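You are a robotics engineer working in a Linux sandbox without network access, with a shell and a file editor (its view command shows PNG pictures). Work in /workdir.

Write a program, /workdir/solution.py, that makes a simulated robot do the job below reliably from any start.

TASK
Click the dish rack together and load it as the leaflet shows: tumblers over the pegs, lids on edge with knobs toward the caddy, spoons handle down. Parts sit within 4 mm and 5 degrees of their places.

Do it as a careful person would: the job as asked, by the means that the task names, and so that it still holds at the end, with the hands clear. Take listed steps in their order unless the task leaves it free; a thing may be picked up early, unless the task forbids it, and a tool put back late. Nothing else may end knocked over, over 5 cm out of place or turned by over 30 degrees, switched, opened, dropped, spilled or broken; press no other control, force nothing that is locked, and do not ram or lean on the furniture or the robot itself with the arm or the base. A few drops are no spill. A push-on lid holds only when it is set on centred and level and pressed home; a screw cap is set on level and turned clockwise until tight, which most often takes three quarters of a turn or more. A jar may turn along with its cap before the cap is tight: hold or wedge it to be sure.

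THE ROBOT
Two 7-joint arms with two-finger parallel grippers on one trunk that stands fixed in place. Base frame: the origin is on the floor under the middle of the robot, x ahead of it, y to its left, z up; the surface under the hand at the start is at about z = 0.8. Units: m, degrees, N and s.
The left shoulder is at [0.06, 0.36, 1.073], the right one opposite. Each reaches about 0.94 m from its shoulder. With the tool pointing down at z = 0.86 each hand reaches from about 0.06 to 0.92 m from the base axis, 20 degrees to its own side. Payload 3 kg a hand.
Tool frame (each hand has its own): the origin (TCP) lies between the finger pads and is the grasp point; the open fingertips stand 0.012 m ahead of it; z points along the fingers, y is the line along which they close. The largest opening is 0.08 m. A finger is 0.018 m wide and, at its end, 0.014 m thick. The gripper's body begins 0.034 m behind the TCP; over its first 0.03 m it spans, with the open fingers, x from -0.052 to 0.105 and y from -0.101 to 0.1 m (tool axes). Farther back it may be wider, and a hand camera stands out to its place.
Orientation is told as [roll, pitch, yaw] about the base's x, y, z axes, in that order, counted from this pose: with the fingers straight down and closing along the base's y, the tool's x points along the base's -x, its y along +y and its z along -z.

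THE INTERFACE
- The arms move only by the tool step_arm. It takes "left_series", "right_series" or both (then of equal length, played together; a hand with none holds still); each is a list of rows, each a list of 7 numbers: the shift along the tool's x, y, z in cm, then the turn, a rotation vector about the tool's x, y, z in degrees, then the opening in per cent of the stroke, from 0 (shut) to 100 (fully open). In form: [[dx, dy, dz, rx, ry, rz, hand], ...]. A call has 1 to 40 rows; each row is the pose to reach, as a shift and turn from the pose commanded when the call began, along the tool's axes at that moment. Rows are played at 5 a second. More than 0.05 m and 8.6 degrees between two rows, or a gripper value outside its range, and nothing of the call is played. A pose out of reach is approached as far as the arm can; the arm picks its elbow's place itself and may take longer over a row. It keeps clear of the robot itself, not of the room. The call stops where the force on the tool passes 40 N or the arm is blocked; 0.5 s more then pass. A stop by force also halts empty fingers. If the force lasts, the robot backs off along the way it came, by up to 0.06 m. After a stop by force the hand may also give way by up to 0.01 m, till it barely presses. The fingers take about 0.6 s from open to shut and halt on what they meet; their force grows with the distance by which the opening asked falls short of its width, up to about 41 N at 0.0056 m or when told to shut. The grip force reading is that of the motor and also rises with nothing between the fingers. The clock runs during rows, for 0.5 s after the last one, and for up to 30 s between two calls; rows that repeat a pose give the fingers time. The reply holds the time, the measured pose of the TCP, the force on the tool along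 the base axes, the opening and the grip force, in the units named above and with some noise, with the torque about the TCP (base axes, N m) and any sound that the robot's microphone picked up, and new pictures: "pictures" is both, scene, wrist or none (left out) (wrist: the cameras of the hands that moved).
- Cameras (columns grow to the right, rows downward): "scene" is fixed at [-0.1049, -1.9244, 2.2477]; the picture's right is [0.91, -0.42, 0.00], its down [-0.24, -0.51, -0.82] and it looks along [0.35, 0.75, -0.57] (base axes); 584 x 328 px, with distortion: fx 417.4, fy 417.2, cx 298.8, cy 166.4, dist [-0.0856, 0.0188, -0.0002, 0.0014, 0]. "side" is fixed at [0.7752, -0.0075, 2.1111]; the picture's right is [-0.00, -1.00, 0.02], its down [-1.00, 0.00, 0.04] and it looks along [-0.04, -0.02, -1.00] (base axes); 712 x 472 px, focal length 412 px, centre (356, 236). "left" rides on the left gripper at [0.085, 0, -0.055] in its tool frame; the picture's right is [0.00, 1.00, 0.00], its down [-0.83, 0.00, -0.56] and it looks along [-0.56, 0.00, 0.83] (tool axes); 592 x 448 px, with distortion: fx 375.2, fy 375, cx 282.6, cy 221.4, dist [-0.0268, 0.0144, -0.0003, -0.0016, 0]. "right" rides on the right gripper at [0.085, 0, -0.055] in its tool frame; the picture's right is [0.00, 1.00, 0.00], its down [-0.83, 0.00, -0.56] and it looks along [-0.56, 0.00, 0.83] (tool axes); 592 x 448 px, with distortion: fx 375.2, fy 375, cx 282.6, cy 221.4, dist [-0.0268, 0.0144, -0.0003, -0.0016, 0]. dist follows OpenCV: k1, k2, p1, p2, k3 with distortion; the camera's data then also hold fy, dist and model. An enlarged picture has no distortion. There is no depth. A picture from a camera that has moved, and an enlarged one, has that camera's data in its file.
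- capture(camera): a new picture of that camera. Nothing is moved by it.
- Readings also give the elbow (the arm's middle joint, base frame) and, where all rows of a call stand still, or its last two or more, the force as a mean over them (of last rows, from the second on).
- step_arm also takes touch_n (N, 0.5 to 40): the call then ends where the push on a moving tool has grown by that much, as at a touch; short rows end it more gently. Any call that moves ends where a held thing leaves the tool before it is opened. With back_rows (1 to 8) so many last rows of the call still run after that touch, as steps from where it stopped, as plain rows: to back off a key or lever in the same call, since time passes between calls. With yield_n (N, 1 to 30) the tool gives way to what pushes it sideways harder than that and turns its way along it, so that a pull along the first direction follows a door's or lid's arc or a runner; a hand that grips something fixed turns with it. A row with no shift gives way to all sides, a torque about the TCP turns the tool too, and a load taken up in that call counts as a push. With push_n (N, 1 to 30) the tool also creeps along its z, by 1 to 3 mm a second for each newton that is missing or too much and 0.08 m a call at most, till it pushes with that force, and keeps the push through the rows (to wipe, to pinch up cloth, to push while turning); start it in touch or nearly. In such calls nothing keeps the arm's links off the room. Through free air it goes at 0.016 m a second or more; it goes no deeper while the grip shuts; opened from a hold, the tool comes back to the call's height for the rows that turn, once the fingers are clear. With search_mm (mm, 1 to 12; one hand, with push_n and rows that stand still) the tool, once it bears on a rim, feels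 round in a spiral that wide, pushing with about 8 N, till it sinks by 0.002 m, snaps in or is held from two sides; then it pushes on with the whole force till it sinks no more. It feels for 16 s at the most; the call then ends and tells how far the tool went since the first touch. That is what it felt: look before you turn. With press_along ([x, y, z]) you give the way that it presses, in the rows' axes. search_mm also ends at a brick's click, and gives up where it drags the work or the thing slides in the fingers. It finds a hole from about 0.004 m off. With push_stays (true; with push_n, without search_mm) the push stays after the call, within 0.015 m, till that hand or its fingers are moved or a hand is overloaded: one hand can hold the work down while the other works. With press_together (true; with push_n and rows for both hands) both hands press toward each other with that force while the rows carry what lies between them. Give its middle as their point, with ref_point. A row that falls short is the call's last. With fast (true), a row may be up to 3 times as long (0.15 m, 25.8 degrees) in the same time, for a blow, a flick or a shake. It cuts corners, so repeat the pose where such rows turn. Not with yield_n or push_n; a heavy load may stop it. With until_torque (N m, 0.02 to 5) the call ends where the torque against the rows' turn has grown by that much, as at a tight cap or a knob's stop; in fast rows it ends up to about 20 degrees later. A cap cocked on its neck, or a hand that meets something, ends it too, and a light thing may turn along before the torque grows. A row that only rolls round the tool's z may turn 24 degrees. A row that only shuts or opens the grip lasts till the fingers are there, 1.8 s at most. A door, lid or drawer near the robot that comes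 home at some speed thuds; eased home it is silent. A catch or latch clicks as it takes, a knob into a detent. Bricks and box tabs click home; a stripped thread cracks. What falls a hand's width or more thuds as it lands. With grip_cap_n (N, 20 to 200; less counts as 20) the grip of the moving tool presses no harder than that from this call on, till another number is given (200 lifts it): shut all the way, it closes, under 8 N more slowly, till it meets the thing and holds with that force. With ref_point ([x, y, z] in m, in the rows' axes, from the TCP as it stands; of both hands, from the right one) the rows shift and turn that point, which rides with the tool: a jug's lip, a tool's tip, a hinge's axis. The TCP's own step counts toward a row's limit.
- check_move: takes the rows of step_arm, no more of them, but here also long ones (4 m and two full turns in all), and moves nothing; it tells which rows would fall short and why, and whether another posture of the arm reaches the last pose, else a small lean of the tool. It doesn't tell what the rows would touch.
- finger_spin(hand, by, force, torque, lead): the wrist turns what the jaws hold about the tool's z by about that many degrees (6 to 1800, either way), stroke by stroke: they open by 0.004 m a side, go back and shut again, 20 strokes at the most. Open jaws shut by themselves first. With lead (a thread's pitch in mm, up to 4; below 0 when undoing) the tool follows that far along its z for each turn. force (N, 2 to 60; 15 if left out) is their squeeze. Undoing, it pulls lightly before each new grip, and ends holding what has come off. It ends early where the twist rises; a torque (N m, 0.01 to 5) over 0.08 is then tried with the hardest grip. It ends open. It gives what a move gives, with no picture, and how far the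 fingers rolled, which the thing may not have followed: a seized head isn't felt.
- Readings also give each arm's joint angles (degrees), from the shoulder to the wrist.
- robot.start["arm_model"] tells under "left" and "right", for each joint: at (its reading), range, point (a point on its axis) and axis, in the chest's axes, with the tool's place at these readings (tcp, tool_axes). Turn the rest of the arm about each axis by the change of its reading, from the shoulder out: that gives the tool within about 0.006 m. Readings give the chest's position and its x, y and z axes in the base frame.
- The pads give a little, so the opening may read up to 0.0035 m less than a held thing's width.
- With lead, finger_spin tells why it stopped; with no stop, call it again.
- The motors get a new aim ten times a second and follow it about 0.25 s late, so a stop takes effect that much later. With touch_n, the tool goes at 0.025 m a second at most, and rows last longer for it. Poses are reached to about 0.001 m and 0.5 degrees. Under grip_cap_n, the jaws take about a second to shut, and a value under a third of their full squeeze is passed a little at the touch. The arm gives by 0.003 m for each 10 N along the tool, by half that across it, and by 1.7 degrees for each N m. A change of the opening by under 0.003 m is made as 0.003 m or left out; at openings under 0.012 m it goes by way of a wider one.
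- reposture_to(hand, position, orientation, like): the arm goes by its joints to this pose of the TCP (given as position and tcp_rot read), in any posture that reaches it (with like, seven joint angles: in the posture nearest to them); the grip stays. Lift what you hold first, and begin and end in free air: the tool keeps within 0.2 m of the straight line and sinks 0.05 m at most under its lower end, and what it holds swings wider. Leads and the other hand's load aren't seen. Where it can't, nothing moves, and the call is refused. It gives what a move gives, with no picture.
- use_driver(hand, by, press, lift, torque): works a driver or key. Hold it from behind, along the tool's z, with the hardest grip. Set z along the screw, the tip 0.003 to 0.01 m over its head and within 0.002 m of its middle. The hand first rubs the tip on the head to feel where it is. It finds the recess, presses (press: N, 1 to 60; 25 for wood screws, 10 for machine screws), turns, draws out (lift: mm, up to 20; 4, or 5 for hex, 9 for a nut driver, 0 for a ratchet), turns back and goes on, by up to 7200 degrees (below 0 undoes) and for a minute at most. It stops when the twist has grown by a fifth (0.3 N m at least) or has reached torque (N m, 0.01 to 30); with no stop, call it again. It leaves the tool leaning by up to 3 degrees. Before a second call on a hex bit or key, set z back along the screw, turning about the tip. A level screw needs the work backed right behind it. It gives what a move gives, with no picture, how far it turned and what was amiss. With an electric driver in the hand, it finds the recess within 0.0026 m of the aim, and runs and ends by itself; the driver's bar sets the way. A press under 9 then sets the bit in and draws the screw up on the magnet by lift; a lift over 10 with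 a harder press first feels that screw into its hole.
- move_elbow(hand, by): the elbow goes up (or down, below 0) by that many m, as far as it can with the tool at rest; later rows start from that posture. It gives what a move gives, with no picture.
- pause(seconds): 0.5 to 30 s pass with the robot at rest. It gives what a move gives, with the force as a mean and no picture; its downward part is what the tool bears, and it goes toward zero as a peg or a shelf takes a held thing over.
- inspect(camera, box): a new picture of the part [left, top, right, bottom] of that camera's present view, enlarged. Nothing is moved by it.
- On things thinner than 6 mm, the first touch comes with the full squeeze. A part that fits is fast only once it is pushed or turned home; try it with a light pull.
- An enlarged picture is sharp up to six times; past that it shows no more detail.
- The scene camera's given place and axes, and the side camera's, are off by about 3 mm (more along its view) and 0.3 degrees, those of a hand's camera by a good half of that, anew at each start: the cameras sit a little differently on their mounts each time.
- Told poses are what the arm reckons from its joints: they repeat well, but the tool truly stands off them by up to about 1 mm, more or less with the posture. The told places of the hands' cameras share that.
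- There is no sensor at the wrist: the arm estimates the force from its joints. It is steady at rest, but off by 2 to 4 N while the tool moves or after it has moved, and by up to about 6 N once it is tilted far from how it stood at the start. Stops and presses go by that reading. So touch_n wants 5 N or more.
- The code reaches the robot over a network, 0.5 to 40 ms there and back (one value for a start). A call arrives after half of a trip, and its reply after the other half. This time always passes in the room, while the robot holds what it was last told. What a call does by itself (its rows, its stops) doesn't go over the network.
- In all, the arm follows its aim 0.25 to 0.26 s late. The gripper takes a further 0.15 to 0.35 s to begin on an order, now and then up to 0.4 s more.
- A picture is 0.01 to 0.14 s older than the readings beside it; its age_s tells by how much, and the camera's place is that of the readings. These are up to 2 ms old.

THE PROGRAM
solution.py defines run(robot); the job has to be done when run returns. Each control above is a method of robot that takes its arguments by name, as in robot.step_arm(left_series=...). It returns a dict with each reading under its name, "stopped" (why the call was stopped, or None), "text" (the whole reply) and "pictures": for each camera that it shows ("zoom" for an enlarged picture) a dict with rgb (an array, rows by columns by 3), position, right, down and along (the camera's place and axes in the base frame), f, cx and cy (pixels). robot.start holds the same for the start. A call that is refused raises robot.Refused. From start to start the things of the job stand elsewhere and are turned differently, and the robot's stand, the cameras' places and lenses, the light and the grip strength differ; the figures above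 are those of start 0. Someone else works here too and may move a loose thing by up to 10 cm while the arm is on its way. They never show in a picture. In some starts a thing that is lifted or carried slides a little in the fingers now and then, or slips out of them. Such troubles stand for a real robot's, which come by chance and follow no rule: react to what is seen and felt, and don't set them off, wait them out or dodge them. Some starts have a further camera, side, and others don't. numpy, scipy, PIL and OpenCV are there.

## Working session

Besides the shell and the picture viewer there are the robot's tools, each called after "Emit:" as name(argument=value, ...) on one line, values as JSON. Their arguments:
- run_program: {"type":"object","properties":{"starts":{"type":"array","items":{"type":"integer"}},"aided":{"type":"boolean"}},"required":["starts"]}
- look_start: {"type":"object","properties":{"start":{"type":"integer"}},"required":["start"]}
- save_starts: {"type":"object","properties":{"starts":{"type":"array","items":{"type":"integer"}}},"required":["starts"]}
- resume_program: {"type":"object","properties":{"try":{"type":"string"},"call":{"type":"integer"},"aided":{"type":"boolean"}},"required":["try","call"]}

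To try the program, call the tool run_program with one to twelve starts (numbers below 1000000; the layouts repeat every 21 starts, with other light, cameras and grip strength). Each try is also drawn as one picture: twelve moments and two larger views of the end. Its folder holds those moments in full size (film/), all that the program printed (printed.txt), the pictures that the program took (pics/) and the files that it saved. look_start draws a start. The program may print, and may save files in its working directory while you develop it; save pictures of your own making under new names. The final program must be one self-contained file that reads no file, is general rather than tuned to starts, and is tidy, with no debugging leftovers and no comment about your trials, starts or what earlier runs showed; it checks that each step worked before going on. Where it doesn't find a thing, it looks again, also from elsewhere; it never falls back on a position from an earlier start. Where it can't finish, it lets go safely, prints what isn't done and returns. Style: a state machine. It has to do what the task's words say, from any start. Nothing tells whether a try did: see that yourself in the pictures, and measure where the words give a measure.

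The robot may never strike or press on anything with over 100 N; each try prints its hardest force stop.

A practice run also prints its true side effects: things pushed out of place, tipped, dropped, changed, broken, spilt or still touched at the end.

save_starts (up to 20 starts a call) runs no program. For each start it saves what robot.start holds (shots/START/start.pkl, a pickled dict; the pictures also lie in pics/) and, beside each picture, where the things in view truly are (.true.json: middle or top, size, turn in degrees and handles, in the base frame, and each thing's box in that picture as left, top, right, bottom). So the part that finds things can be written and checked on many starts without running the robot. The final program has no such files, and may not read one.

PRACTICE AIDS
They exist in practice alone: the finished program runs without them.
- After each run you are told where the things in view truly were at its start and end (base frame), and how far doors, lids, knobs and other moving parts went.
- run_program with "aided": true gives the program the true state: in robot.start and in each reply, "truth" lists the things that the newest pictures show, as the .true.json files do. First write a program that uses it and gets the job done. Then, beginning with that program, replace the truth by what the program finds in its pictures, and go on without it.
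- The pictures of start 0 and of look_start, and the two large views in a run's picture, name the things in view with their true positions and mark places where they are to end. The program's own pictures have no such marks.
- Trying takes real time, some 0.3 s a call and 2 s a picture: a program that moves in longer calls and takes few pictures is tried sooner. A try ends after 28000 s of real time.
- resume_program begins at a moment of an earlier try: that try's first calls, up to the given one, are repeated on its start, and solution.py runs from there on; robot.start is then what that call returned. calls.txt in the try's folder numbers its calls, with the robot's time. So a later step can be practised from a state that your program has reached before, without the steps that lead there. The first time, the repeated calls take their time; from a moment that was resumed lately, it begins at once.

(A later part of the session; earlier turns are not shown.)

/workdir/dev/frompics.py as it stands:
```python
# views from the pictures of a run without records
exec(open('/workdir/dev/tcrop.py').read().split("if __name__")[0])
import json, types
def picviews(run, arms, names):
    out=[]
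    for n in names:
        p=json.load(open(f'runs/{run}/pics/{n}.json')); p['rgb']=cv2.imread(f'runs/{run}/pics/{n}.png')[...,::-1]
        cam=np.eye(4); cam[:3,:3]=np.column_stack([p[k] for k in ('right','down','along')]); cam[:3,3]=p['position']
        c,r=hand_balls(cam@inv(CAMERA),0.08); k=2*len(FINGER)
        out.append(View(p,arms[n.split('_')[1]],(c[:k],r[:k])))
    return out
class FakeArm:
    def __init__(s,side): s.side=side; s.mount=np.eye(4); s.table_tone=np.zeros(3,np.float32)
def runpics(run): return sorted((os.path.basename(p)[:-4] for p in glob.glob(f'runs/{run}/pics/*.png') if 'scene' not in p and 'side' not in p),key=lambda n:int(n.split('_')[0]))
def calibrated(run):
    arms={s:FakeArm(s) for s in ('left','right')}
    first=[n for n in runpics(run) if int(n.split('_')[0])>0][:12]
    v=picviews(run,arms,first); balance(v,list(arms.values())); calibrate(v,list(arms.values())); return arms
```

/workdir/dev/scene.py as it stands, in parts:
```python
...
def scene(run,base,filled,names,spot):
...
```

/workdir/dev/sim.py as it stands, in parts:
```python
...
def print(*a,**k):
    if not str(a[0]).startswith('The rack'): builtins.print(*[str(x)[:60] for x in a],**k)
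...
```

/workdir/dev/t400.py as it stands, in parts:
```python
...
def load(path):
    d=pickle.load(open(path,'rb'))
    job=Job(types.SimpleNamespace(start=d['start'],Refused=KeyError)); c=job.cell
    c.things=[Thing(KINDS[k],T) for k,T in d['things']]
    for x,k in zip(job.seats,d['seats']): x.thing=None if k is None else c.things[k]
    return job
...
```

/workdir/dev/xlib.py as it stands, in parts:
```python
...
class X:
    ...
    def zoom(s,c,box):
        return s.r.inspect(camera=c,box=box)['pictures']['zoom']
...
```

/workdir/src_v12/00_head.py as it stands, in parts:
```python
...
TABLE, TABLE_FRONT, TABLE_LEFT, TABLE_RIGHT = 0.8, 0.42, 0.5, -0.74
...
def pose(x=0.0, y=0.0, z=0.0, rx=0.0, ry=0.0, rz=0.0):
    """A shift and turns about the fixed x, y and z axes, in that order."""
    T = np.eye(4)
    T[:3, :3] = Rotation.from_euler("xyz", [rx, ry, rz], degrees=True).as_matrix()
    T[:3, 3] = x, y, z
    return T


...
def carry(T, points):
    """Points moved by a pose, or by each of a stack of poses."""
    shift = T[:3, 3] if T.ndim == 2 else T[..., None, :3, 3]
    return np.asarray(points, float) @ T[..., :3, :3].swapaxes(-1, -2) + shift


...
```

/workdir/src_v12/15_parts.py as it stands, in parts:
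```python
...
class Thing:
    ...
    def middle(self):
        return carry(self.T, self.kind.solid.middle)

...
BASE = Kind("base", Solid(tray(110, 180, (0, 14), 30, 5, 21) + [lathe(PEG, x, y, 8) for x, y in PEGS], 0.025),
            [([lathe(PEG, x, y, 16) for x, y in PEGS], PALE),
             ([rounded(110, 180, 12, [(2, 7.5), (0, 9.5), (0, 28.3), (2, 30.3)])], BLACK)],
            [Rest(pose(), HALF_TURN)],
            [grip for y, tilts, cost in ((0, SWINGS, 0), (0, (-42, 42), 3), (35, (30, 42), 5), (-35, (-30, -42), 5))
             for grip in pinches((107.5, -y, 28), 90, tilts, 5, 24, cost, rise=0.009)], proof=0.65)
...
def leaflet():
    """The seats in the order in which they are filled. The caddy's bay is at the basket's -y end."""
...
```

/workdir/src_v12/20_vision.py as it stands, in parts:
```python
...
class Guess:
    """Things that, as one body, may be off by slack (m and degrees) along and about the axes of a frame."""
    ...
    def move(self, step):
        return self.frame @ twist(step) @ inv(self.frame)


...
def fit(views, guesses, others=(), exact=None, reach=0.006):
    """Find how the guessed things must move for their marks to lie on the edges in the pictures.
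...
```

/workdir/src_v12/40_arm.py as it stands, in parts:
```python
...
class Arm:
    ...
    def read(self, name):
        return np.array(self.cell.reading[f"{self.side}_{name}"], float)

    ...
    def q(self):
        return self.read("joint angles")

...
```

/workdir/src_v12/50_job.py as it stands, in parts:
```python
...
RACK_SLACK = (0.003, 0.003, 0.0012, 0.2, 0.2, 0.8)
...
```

View /workdir/v/d.png

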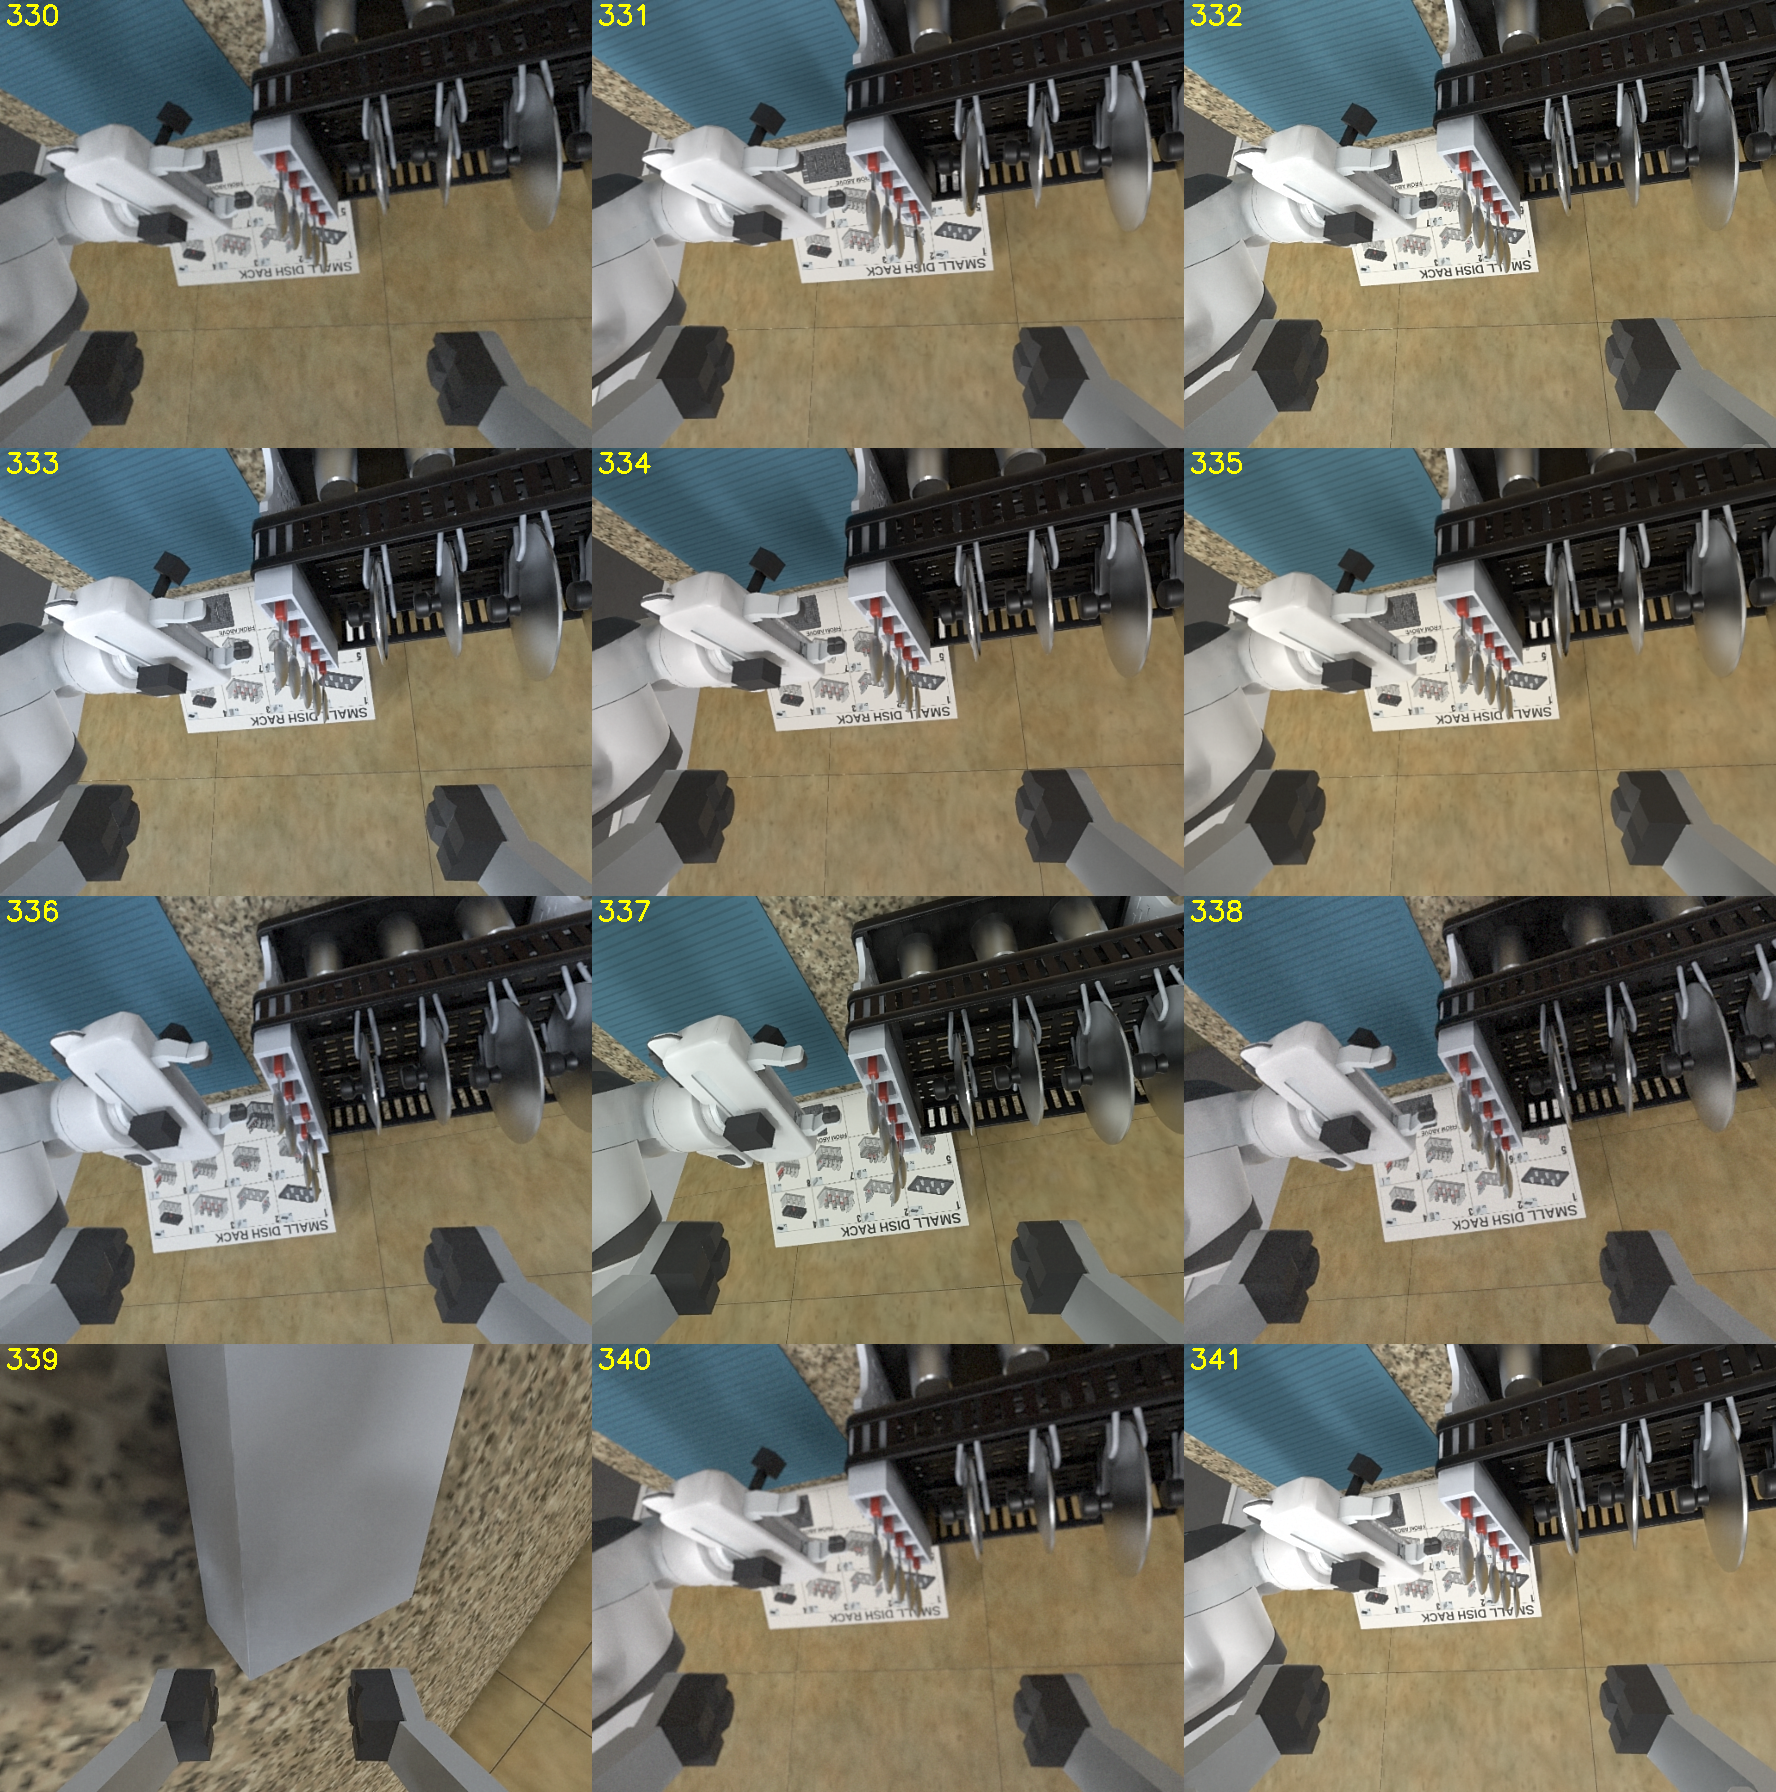

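```bash
cd /workdir; cat > dev/t404.py <<'EOF'
# lean of the lids in the pictures of a clean run: t404.py RUN x y yaw
exec(open('/workdir/dev/scene.py').read())
def leans(run,x,y,yaw):
    arms=calibrated(run); names=[n for n in runpics(run) if int(n.split('_')[0])>0]
    caps=[l.split() for l in open(f'runs/{run}/calls.txt') if 'capture' in l]
    seats=leaflet(); seats[0].thing=Thing(BASE,pose(x,y,TABLE,rz=yaw))
    for s in seats[1:]: s.thing=Thing(s.kind,s.T)
    pairs=[(k,a,b) for k,(a,b) in enumerate(zip(names,names[1:])) if int(b.split('_')[0])==int(a.split('_')[0])+1 and a.endswith('right')]
    for k,a,b in pairs[-30:]:
        views=picviews(run,arms,[a,b]); out=[]
        rack=[seats[9].thing]
        for s in seats[10:14]:
            res=[]
            for lean in s.leans[:2]:
                T=s.T@lean
                for _ in range(2):
                    m,r=fit(views,[Guess([Thing(s.kind,T)],(0.002,0.002,0.002,4,4,4)),Guess(rack,RACK_SLACK)],[q.thing for q in seats[10:14] if q is not s],views[1]); T=m.move@T
                res.append((m.support,m.length,len(res),inv(r.move@s.T)@T))
            sup,n,_,D=max(res); out.append('%5.1f %s s%.2f'%(-math.degrees(math.asin(D[1,2])),R1(carry(D,s.kind.solid.middle)[1:]-s.kind.solid.middle[1:]),sup) if sup>0.55 and n>60 else ' '*23)
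        print(caps[k][1],a,' | '.join(out))
if __name__=='__main__': leans(sys.argv[1],*map(float,sys.argv[2:5]))
EOF
OMP_NUM_THREADS=1 python dev/t404.py 047_start331 0.762 -0.111 1 > /tmp/a.txt & OMP_NUM_THREADS=1 python dev/t404.py 047_start330 0.761 -0.14 0 > /tmp/b.txt; wait; cat /tmp/a.txt; echo; cat /tmp/b.txt
```

```text
510.3 409_right                         |                         |                         |                        
513.0 412_right                         |                         |                         |                        
522.0 419_right   2.8 [-0.9 2.5] s0.70 |                         |                         |                        
547.0 436_right                         |                         |                         |                        
550.9 439_right                         |                         |                         |                        
559.7 446_right   2.1 [-1.2 1.9] s0.56 |                         |                         |                        
589.2 464_right   1.3 [-1.2 2.3] s0.65 |   0.6 [-0.7 1.6] s0.56 |                         |                        
592.3 467_right   1.4 [-1.2 2.1] s0.64 |                         |                         |                        
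601.2 475_right   1.3 [-0.8 2.8] s0.68 |   0.8 [0.1 1.4] s0.67 |   1.5 [-0.6 0.8] s0.60 |                        
624.7 491_right   0.7 [-0.2 1.6] s0.56 |   1.5 [-0.5 1.4] s0.63 |                         |                        
627.9 495_right   0.7 [-0.3 1.9] s0.55 |                         |                         |                        
637.0 502_right   0.9 [-0.2 1.7] s0.55 |   1.6 [-0.3 1.6] s0.63 |   1.4 [-0.1 0.8] s0.56 |                        
693.2 536_right                         |                         |  -0.3 [-1.1 2.3] s0.67 |                        
694.4 539_right                         |                         |  -0.4 [-0.9 2.3] s0.72 |                        
703.1 547_right                         |   1.1 [-1.3 2.7] s0.56 |  -0.4 [-0.4 1.7] s0.70 |                        
747.2 564_right                         |   1.0 [-0.1 2.7] s0.61 |                         |   9.5 [-3.5 3.3] s0.56
748.3 567_right                         |   1.3 [-0.6 2.6] s0.66 |                         |   9.6 [-2.8 3.1] s0.60
757.0 574_right                         |   1.2 [-1.0 2.5] s0.55 |                         |                        
815.5 598_right                         |   1.6 [-0.7 2.4] s0.58 |                         |                        
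816.7 601_right                         |                         |                         |   9.0 [-3.1 3.5] s0.66
825.2 608_right                         |   1.7 [-1.3 2.2] s0.62 |                         |                        
886.0 630_right                         |                         |                         |  10.1 [-4.0 3.3] s0.58
887.2 633_right                         |   1.6 [-1.2 1.8] s0.56 |                         |                        
896.0 640_right                         |                         |                         |                        
954.6 660_right                         |   1.8 [-0.7 2.2] s0.68 |                         |   9.5 [-3.7 3.4] s0.58
955.9 663_right                         |   1.7 [-1.1 2.1] s0.61 |                         |   9.8 [-3.8 2.9] s0.66
964.8 670_right                         |   1.7 [-0.9 2.2] s0.67 |                         |                        
1025.1 690_right                         |   2.2 [-1.0 2.1] s0.72 |  11.1 [-4.1 2.3] s0.63 |                        
1026.3 693_right                         |   2.1 [-1.0 2.1] s0.69 |  11.0 [-3.3 2.4] s0.65 |   8.6 [-3.5 4.2] s0.64
1035.3 700_right                         |   1.9 [-1.2 2.1] s0.69 |  10.7 [-3.7 2.6] s0.58 |                        

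464.4 364_right                         |                         |                         |                        
467.9 367_right                         |                         |                         |                        
476.9 375_right   2.8 [-1.0 2.5] s0.71 |                         |                         |                        
504.8 394_right                         |                         |                         |                        
508.9 397_right                         |                         |                         |                        
517.5 404_right   2.5 [-1.7 2.0] s0.55 |   3.2 [-5.2 1.6] s0.56 |                         |                        
541.2 420_right   1.7 [-1.4 3.1] s0.65 |                         |                         |                        
544.5 423_right   1.6 [-1.8 2.9] s0.62 |                         |                         |                        
553.5 430_right   2.1 [-1.1 3.6] s0.68 |   1.1 [-0.0 1.8] s0.65 |                         |                        
578.1 448_right                         |   1.7 [-0.3 1.9] s0.61 |                         |                        
581.2 451_right                         |   1.6 [-0.9 2.0] s0.63 |                         |                        
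591.0 459_right                         |   1.9 [-0.2 2.0] s0.61 |  11.2 [-3.2 2.5] s0.58 |                        
618.2 476_right                         |   0.7 [-0.6 2.5] s0.64 |                         |                        
620.2 479_right                         |   0.4 [-0.4 2.6] s0.64 |   9.8 [-3.0 2.7] s0.63 |                        
629.2 487_right                         |   0.7 [-0.5 2.6] s0.60 |   8.4 [-2.0 3.2] s0.64 |                        
673.2 505_right                         |   1.3 [-1.2 2.3] s0.58 |                         |                        
674.4 508_right                         |   1.4 [-1.9 2.2] s0.63 |                         |                        
683.1 515_right                         |                         |                         |                        
719.7 534_right                         |                         |                         |                        
721.0 537_right                         |                         |                         |   1.9 [-0.4 0.1] s0.58
729.5 544_right                         |                         |                         |                        
764.0 563_right                         |                         |                         |                        
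765.2 566_right                         |                         |                         |                        
774.0 573_right                         |                         |                         |                        
833.9 592_right                         |   1.4 [-0.8 2.0] s0.61 |                         |                        
835.1 595_right                         |   1.4 [-0.9 2.0] s0.56 |                         |                        
844.1 602_right                         |   1.4 [-0.5 2.0] s0.65 |                         |                        
907.0 622_right                         |   1.5 [-1.0 2.0] s0.62 |                         |                        
908.5 625_right                         |   1.4 [-0.9 2.0] s0.58 |  10.8 [-3.6 2.6] s0.56 |                        
918.1 632_right                         |   1.5 [-0.3 2.1] s0.60 |                         |                        
```

```bash
cd /workdir; ls v | head -80 | tr '\n' ' '; ls runs/001*/pics runs/002*/pics | grep -i zoom | head -20; ls runs | head -30 | tr '\n' ' '; ls start0/pics; python -c "
import json;d=json.load(open('shots/0/pics/000_side.true.json'));print(json.dumps(d)[:1800])"
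```

```text
a.png b.png c.png c5.png c8.png d.png l60_0.jpg l60_1.jpg l75_0.jpg l75_1.jpg o7.png rec.png s0.png sides.png sv.png top.png tops.png 003_start0 004_start3 005_start3 006_start3 007_start3 008_start3 009_start3 010_start3 010_start6 011_start3 012_start3 013_start3 014_start3 015_start3 016_start3 017_start3 018_start3 019_start3 020_start3 021_start3 022_start0 022_start1 022_start10 022_start2 022_start4 022_start5 022_start7 022_start8 023_start114 023_start116 000_left.json
000_left.png
000_right.json
000_right.png
000_scene.json
000_scene.png
000_side.json
000_side.png
{"time_s": 0.0, "things": [{"name": "rack base", "centre": [0.881, -0.001, 0.829], "size": [0.22, 0.36, 0.059], "yaw": -80.0, "tilt": 0, "foot_top_z": [0.8, 0.859], "box": [303, 123, 393, 249]}, {"name": "small tumbler", "centre": [0.469, -0.372, 0.844], "size": [0.058, 0.058, 0.08], "yaw": -93.0, "tilt": 180, "foot_top_z": [0.804, 0.884], "box": [455, 306, 478, 328]}, {"name": "small tumbler", "centre": [0.465, -0.477, 0.844], "size": [0.058, 0.058, 0.08], "yaw": -93.0, "tilt": 180, "foot_top_z": [0.804, 0.884], "box": [487, 308, 513, 330]}, {"name": "small tumbler", "centre": [0.46, -0.582, 0.844], "size": [0.058, 0.058, 0.08], "yaw": -93.0, "tilt": 180, "foot_top_z": [0.804, 0.884], "box": [520, 309, 547, 331]}, {"name": "small tumbler", "centre": [0.564, -0.376, 0.844], "size": [0.058, 0.058, 0.08], "yaw": -93.0, "tilt": 180, "foot_top_z": [0.804, 0.884], "box": [456, 277, 480, 297]}, {"name": "small tumbler", "centre": [0.56, -0.481, 0.844], "size": [0.058, 0.058, 0.08], "yaw": -93.0, "tilt": 180, "foot_top_z": [0.804, 0.884], "box": [489, 278, 514, 299]}, {"name": "small tumbler", "centre": [0.555, -0.586, 0.844], "size": [0.058, 0.058, 0.08], "yaw": -93.0, "tilt": 180, "foot_top_z":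 [0.804, 0.884], "box": [521, 280, 549, 300]}, {"name": "rack basket", "centre": [0.877, 0.356, 0.837], "size": [0.22, 0.36, 0.075], "yaw": -93.0, "tilt": 0, "foot_top_z": [0.8, 0.875], "box": [190, 125, 272, 249]}, {"name": "large washed lid", "centre": [0.858, -0.404, 0.823], "size": [0.15, 0.15, 0.038], "yaw": -93.0, "tilt": 0, "foot_top_z": [0.804, 0.842], "box": [452, 170, 499, 218]}, {"name": "large washed lid", "centre": [0.85, -0.589, 0.823], "size": [0.15, 0.15, 0.038], "yaw": -93.0, "tilt": 0, "foot_top_z": [0.804, 0.842], "box": [509, 173, 556, 220]}, {"name": "small washed ls: cannot access 'runs/001*/pics': No such file or directory
ls: cannot access 'runs/002*/pics': No such file or directory
```

```bash
cd /workdir; find . -name "*zoom*.png" | head -40; ls; ls -d */ | tr '\n' ' '
```

```text
./runs/018_start3/pics/004_zoom.png
./runs/018_start3/pics/008_zoom.png
./runs/018_start3/pics/005_zoom.png
./runs/018_start3/pics/009_zoom.png
./runs/018_start3/pics/010_zoom.png
./runs/018_start3/pics/003_zoom.png
./runs/008_start3/pics/034_zoom.png
./runs/003_start0/pics/004_zoom.png
./runs/003_start0/pics/008_zoom.png
./runs/003_start0/pics/005_zoom.png
./runs/003_start0/pics/007_zoom.png
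./runs/003_start0/pics/009_zoom.png
./runs/003_start0/pics/001_zoom.png
./runs/003_start0/pics/006_zoom.png
./runs/003_start0/pics/003_zoom.png
./runs/003_start0/pics/002_zoom.png
./runs/006_start3/pics/021_zoom.png
./runs/006_start3/pics/004_zoom.png
./runs/006_start3/pics/033_zoom.png
./runs/006_start3/pics/008_zoom.png
./runs/006_start3/pics/044_zoom.png
./runs/006_start3/pics/005_zoom.png
./runs/006_start3/pics/052_zoom.png
./runs/006_start3/pics/062_zoom.png
./runs/006_start3/pics/012_zoom.png
./runs/006_start3/pics/045_zoom.png
./runs/006_start3/pics/051_zoom.png
./runs/006_start3/pics/040_zoom.png
./runs/006_start3/pics/029_zoom.png
./runs/006_start3/pics/037_zoom.png
./runs/006_start3/pics/064_zoom.png
./runs/006_start3/pics/056_zoom.png
./runs/006_start3/pics/014_zoom.png
./runs/006_start3/pics/059_zoom.png
./runs/006_start3/pics/016_zoom.png
./runs/006_start3/pics/053_zoom.png
./runs/006_start3/pics/032_zoom.png
./runs/006_start3/pics/046_zoom.png
./runs/006_start3/pics/030_zoom.png
./runs/006_start3/pics/049_zoom.png
E3.pkl
__pycache__
cal.py
dev
dv.py
fitshape.py
fs2.py
m1.py
m2.py
m3.py
mk.sh
mont.py
pics
runs
shots
sol_v10.py
sol_v11.py
sol_v12.py
solution.py
src
src_v1
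src_v10
src_v11
src_v12
src_v2
src_v3
src_v4
src_v5
src_v6
src_v7
src_v8
src_v9
start0
summ.py
sv
v
__pycache__/ dev/ pics/ runs/ shots/ src/ src_v1/ src_v10/ src_v11/ src_v12/ src_v2/ src_v3/ src_v4/ src_v5/ src_v6/ src_v7/ src_v8/ src_v9/ start0/ sv/ v/ 
```

```bash
cd /workdir; python - <<'EOF'
import cv2,glob,numpy as np
ps=sorted(glob.glob('runs/018_start3/pics/*zoom.png'))+sorted(glob.glob('runs/003_start0/pics/*zoom.png'))+sorted(glob.glob('runs/004_start3/pics/*zoom.png'))[:5]
ims=[]
for p in ps:
    im=cv2.resize(cv2.imread(p),(320,240)); cv2.putText(im,p[5:8]+p[-13:-9],(3,16),0,0.55,(0,0,255),2); ims.append(im)
while len(ims)%5: ims.append(ims[0]*0)
cv2.imwrite('v/c.png',np.vstack([np.hstack(ims[k:k+5]) for k in range(0,len(ims),5)]))
EOF
```

```text
(no output)
```

View /workdir/v/c.png

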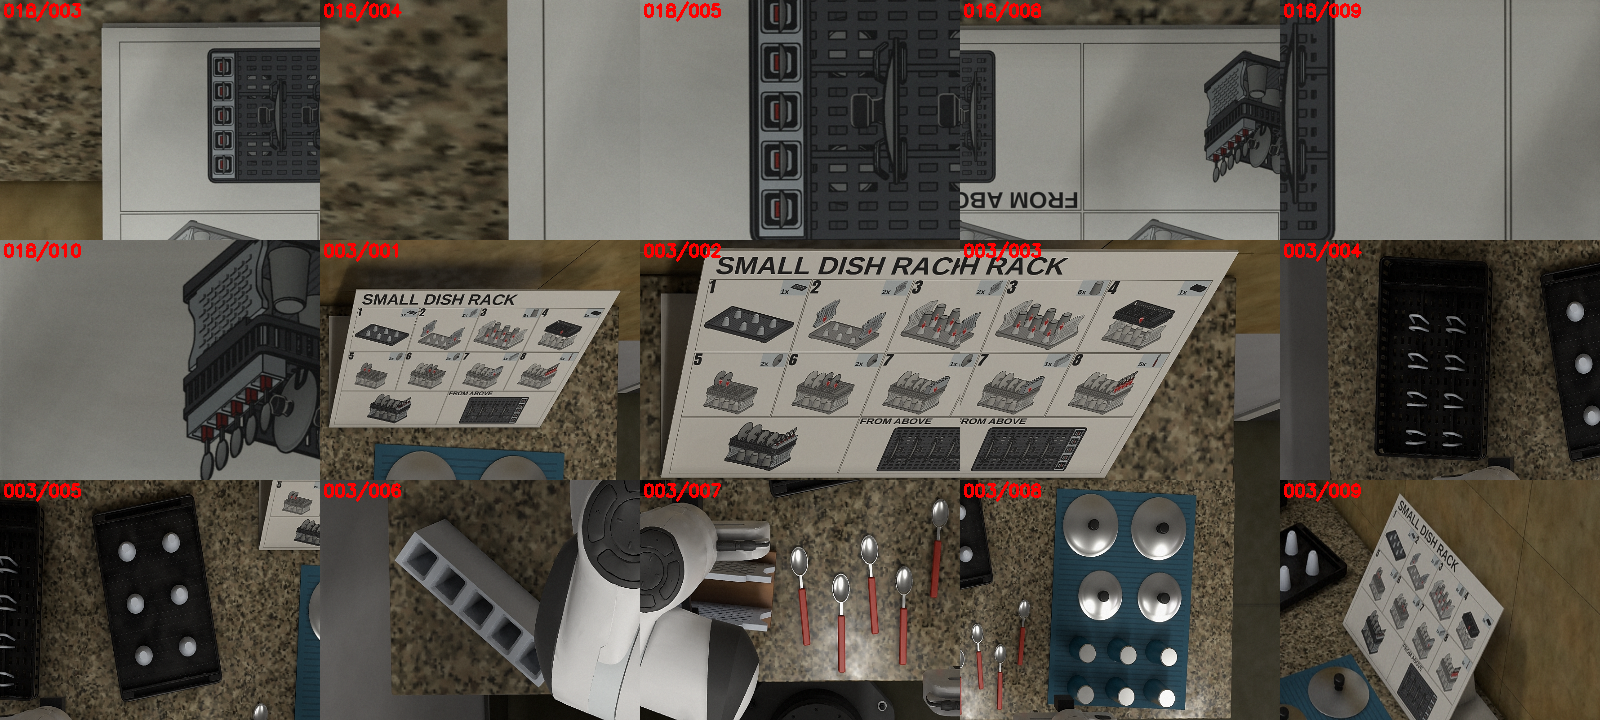

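```bash
cd /workdir; grep -n " 637.0 s\| 601.2 s\| 703.1 s" runs/047_start331/calls.txt; cat > solution.py <<'EOF'
def run(robot):
    def show(r):
        print(r['time_s'], [(t['name'][:5], t['centre'], t['tilt'], t['yaw']) for t in r.get('truth', []) if 'small washed' in t['name']])
    r = robot.capture(camera='left'); show(r); print([t for t in r['truth'] if 'small washed' in t['name']][:1])
    for k in range(14):
        robot.pause(seconds=30)
        show(robot.capture(camera='left'))
EOF
python -c "import mujoco" 2>&1 | tail -1
```

```text
430:430 601.2 s step_arm
431:431 601.2 s capture
432:432 601.2 s capture
456:456 637.0 s step_arm
457:457 637.0 s capture
499:499 703.1 s step_arm
500:500 703.1 s capture
```

```bash
cd /workdir && cat solution.py && cat mk.sh && wc -l src/*.py && ls dev | tr '\n' ' ' && ls runs | tail -15
```

```text
def run(robot):
    def show(r):
        print(r['time_s'], [(t['name'][:5], t['centre'], t['tilt'], t['yaw']) for t in r.get('truth', []) if 'small washed' in t['name']])
    r = robot.capture(camera='left'); show(r); print([t for t in r['truth'] if 'small washed' in t['name']][:1])
    for k in range(14):
        robot.pause(seconds=30)
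        show(robot.capture(camera='left'))
#!/bin/bash
cat src/*.py "$@" > solution.py
   106 src/00_head.py
    76 src/10_shapes.py
   342 src/15_parts.py
   535 src/20_vision.py
    99 src/30_kin.py
   331 src/40_arm.py
   625 src/50_job.py
  2114 total
all9.sh all_find.py base_lib.py crop.py drop.py drops.py e1.py e10.py e11.py e12.py e13.py e14.py e2.py e20.py e21.py e22.py e23.py e24.py e25.py e26.py e27.py e28.py e3.py e30.py e31.py e32.py e4.py e5.py e6.py e7.py e8.py e9.py ends.py exp.py fake.py frompics.py keep.py land.py lids.py mont.py offl.py par.sh pics3.py plan_fall.py rand.py rec.py refind.py regress.py resurvey.py rshow.py scene.py seg.sh shape.py sim.py simbase.py simbasket.py simroute.py spy.py state0640.pkl sub.py sup.py svw.py t1.py t10.py t11.py t12.py t13.py t14.py t15.py t16.py t17.py t18.py t19.py t2.py t3.py t300.py t300b.py t300c.py t4.py t400.py t401.py t402.py t403.py t404.py t42.py t43.py t44.py t45.py t46.py t5.py t6.py t7.py t8.py t9.py tcrop.py tdiag.py top.py tum.py tumb.py weak.py why.py wrap.py xlib.py 045_start328
045_start329
046_start326
047_start330
047_start331
047_start332
047_start333
047_start334
047_start335
047_start336
047_start337
047_start338
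047_start339
047_start340
047_start341
```

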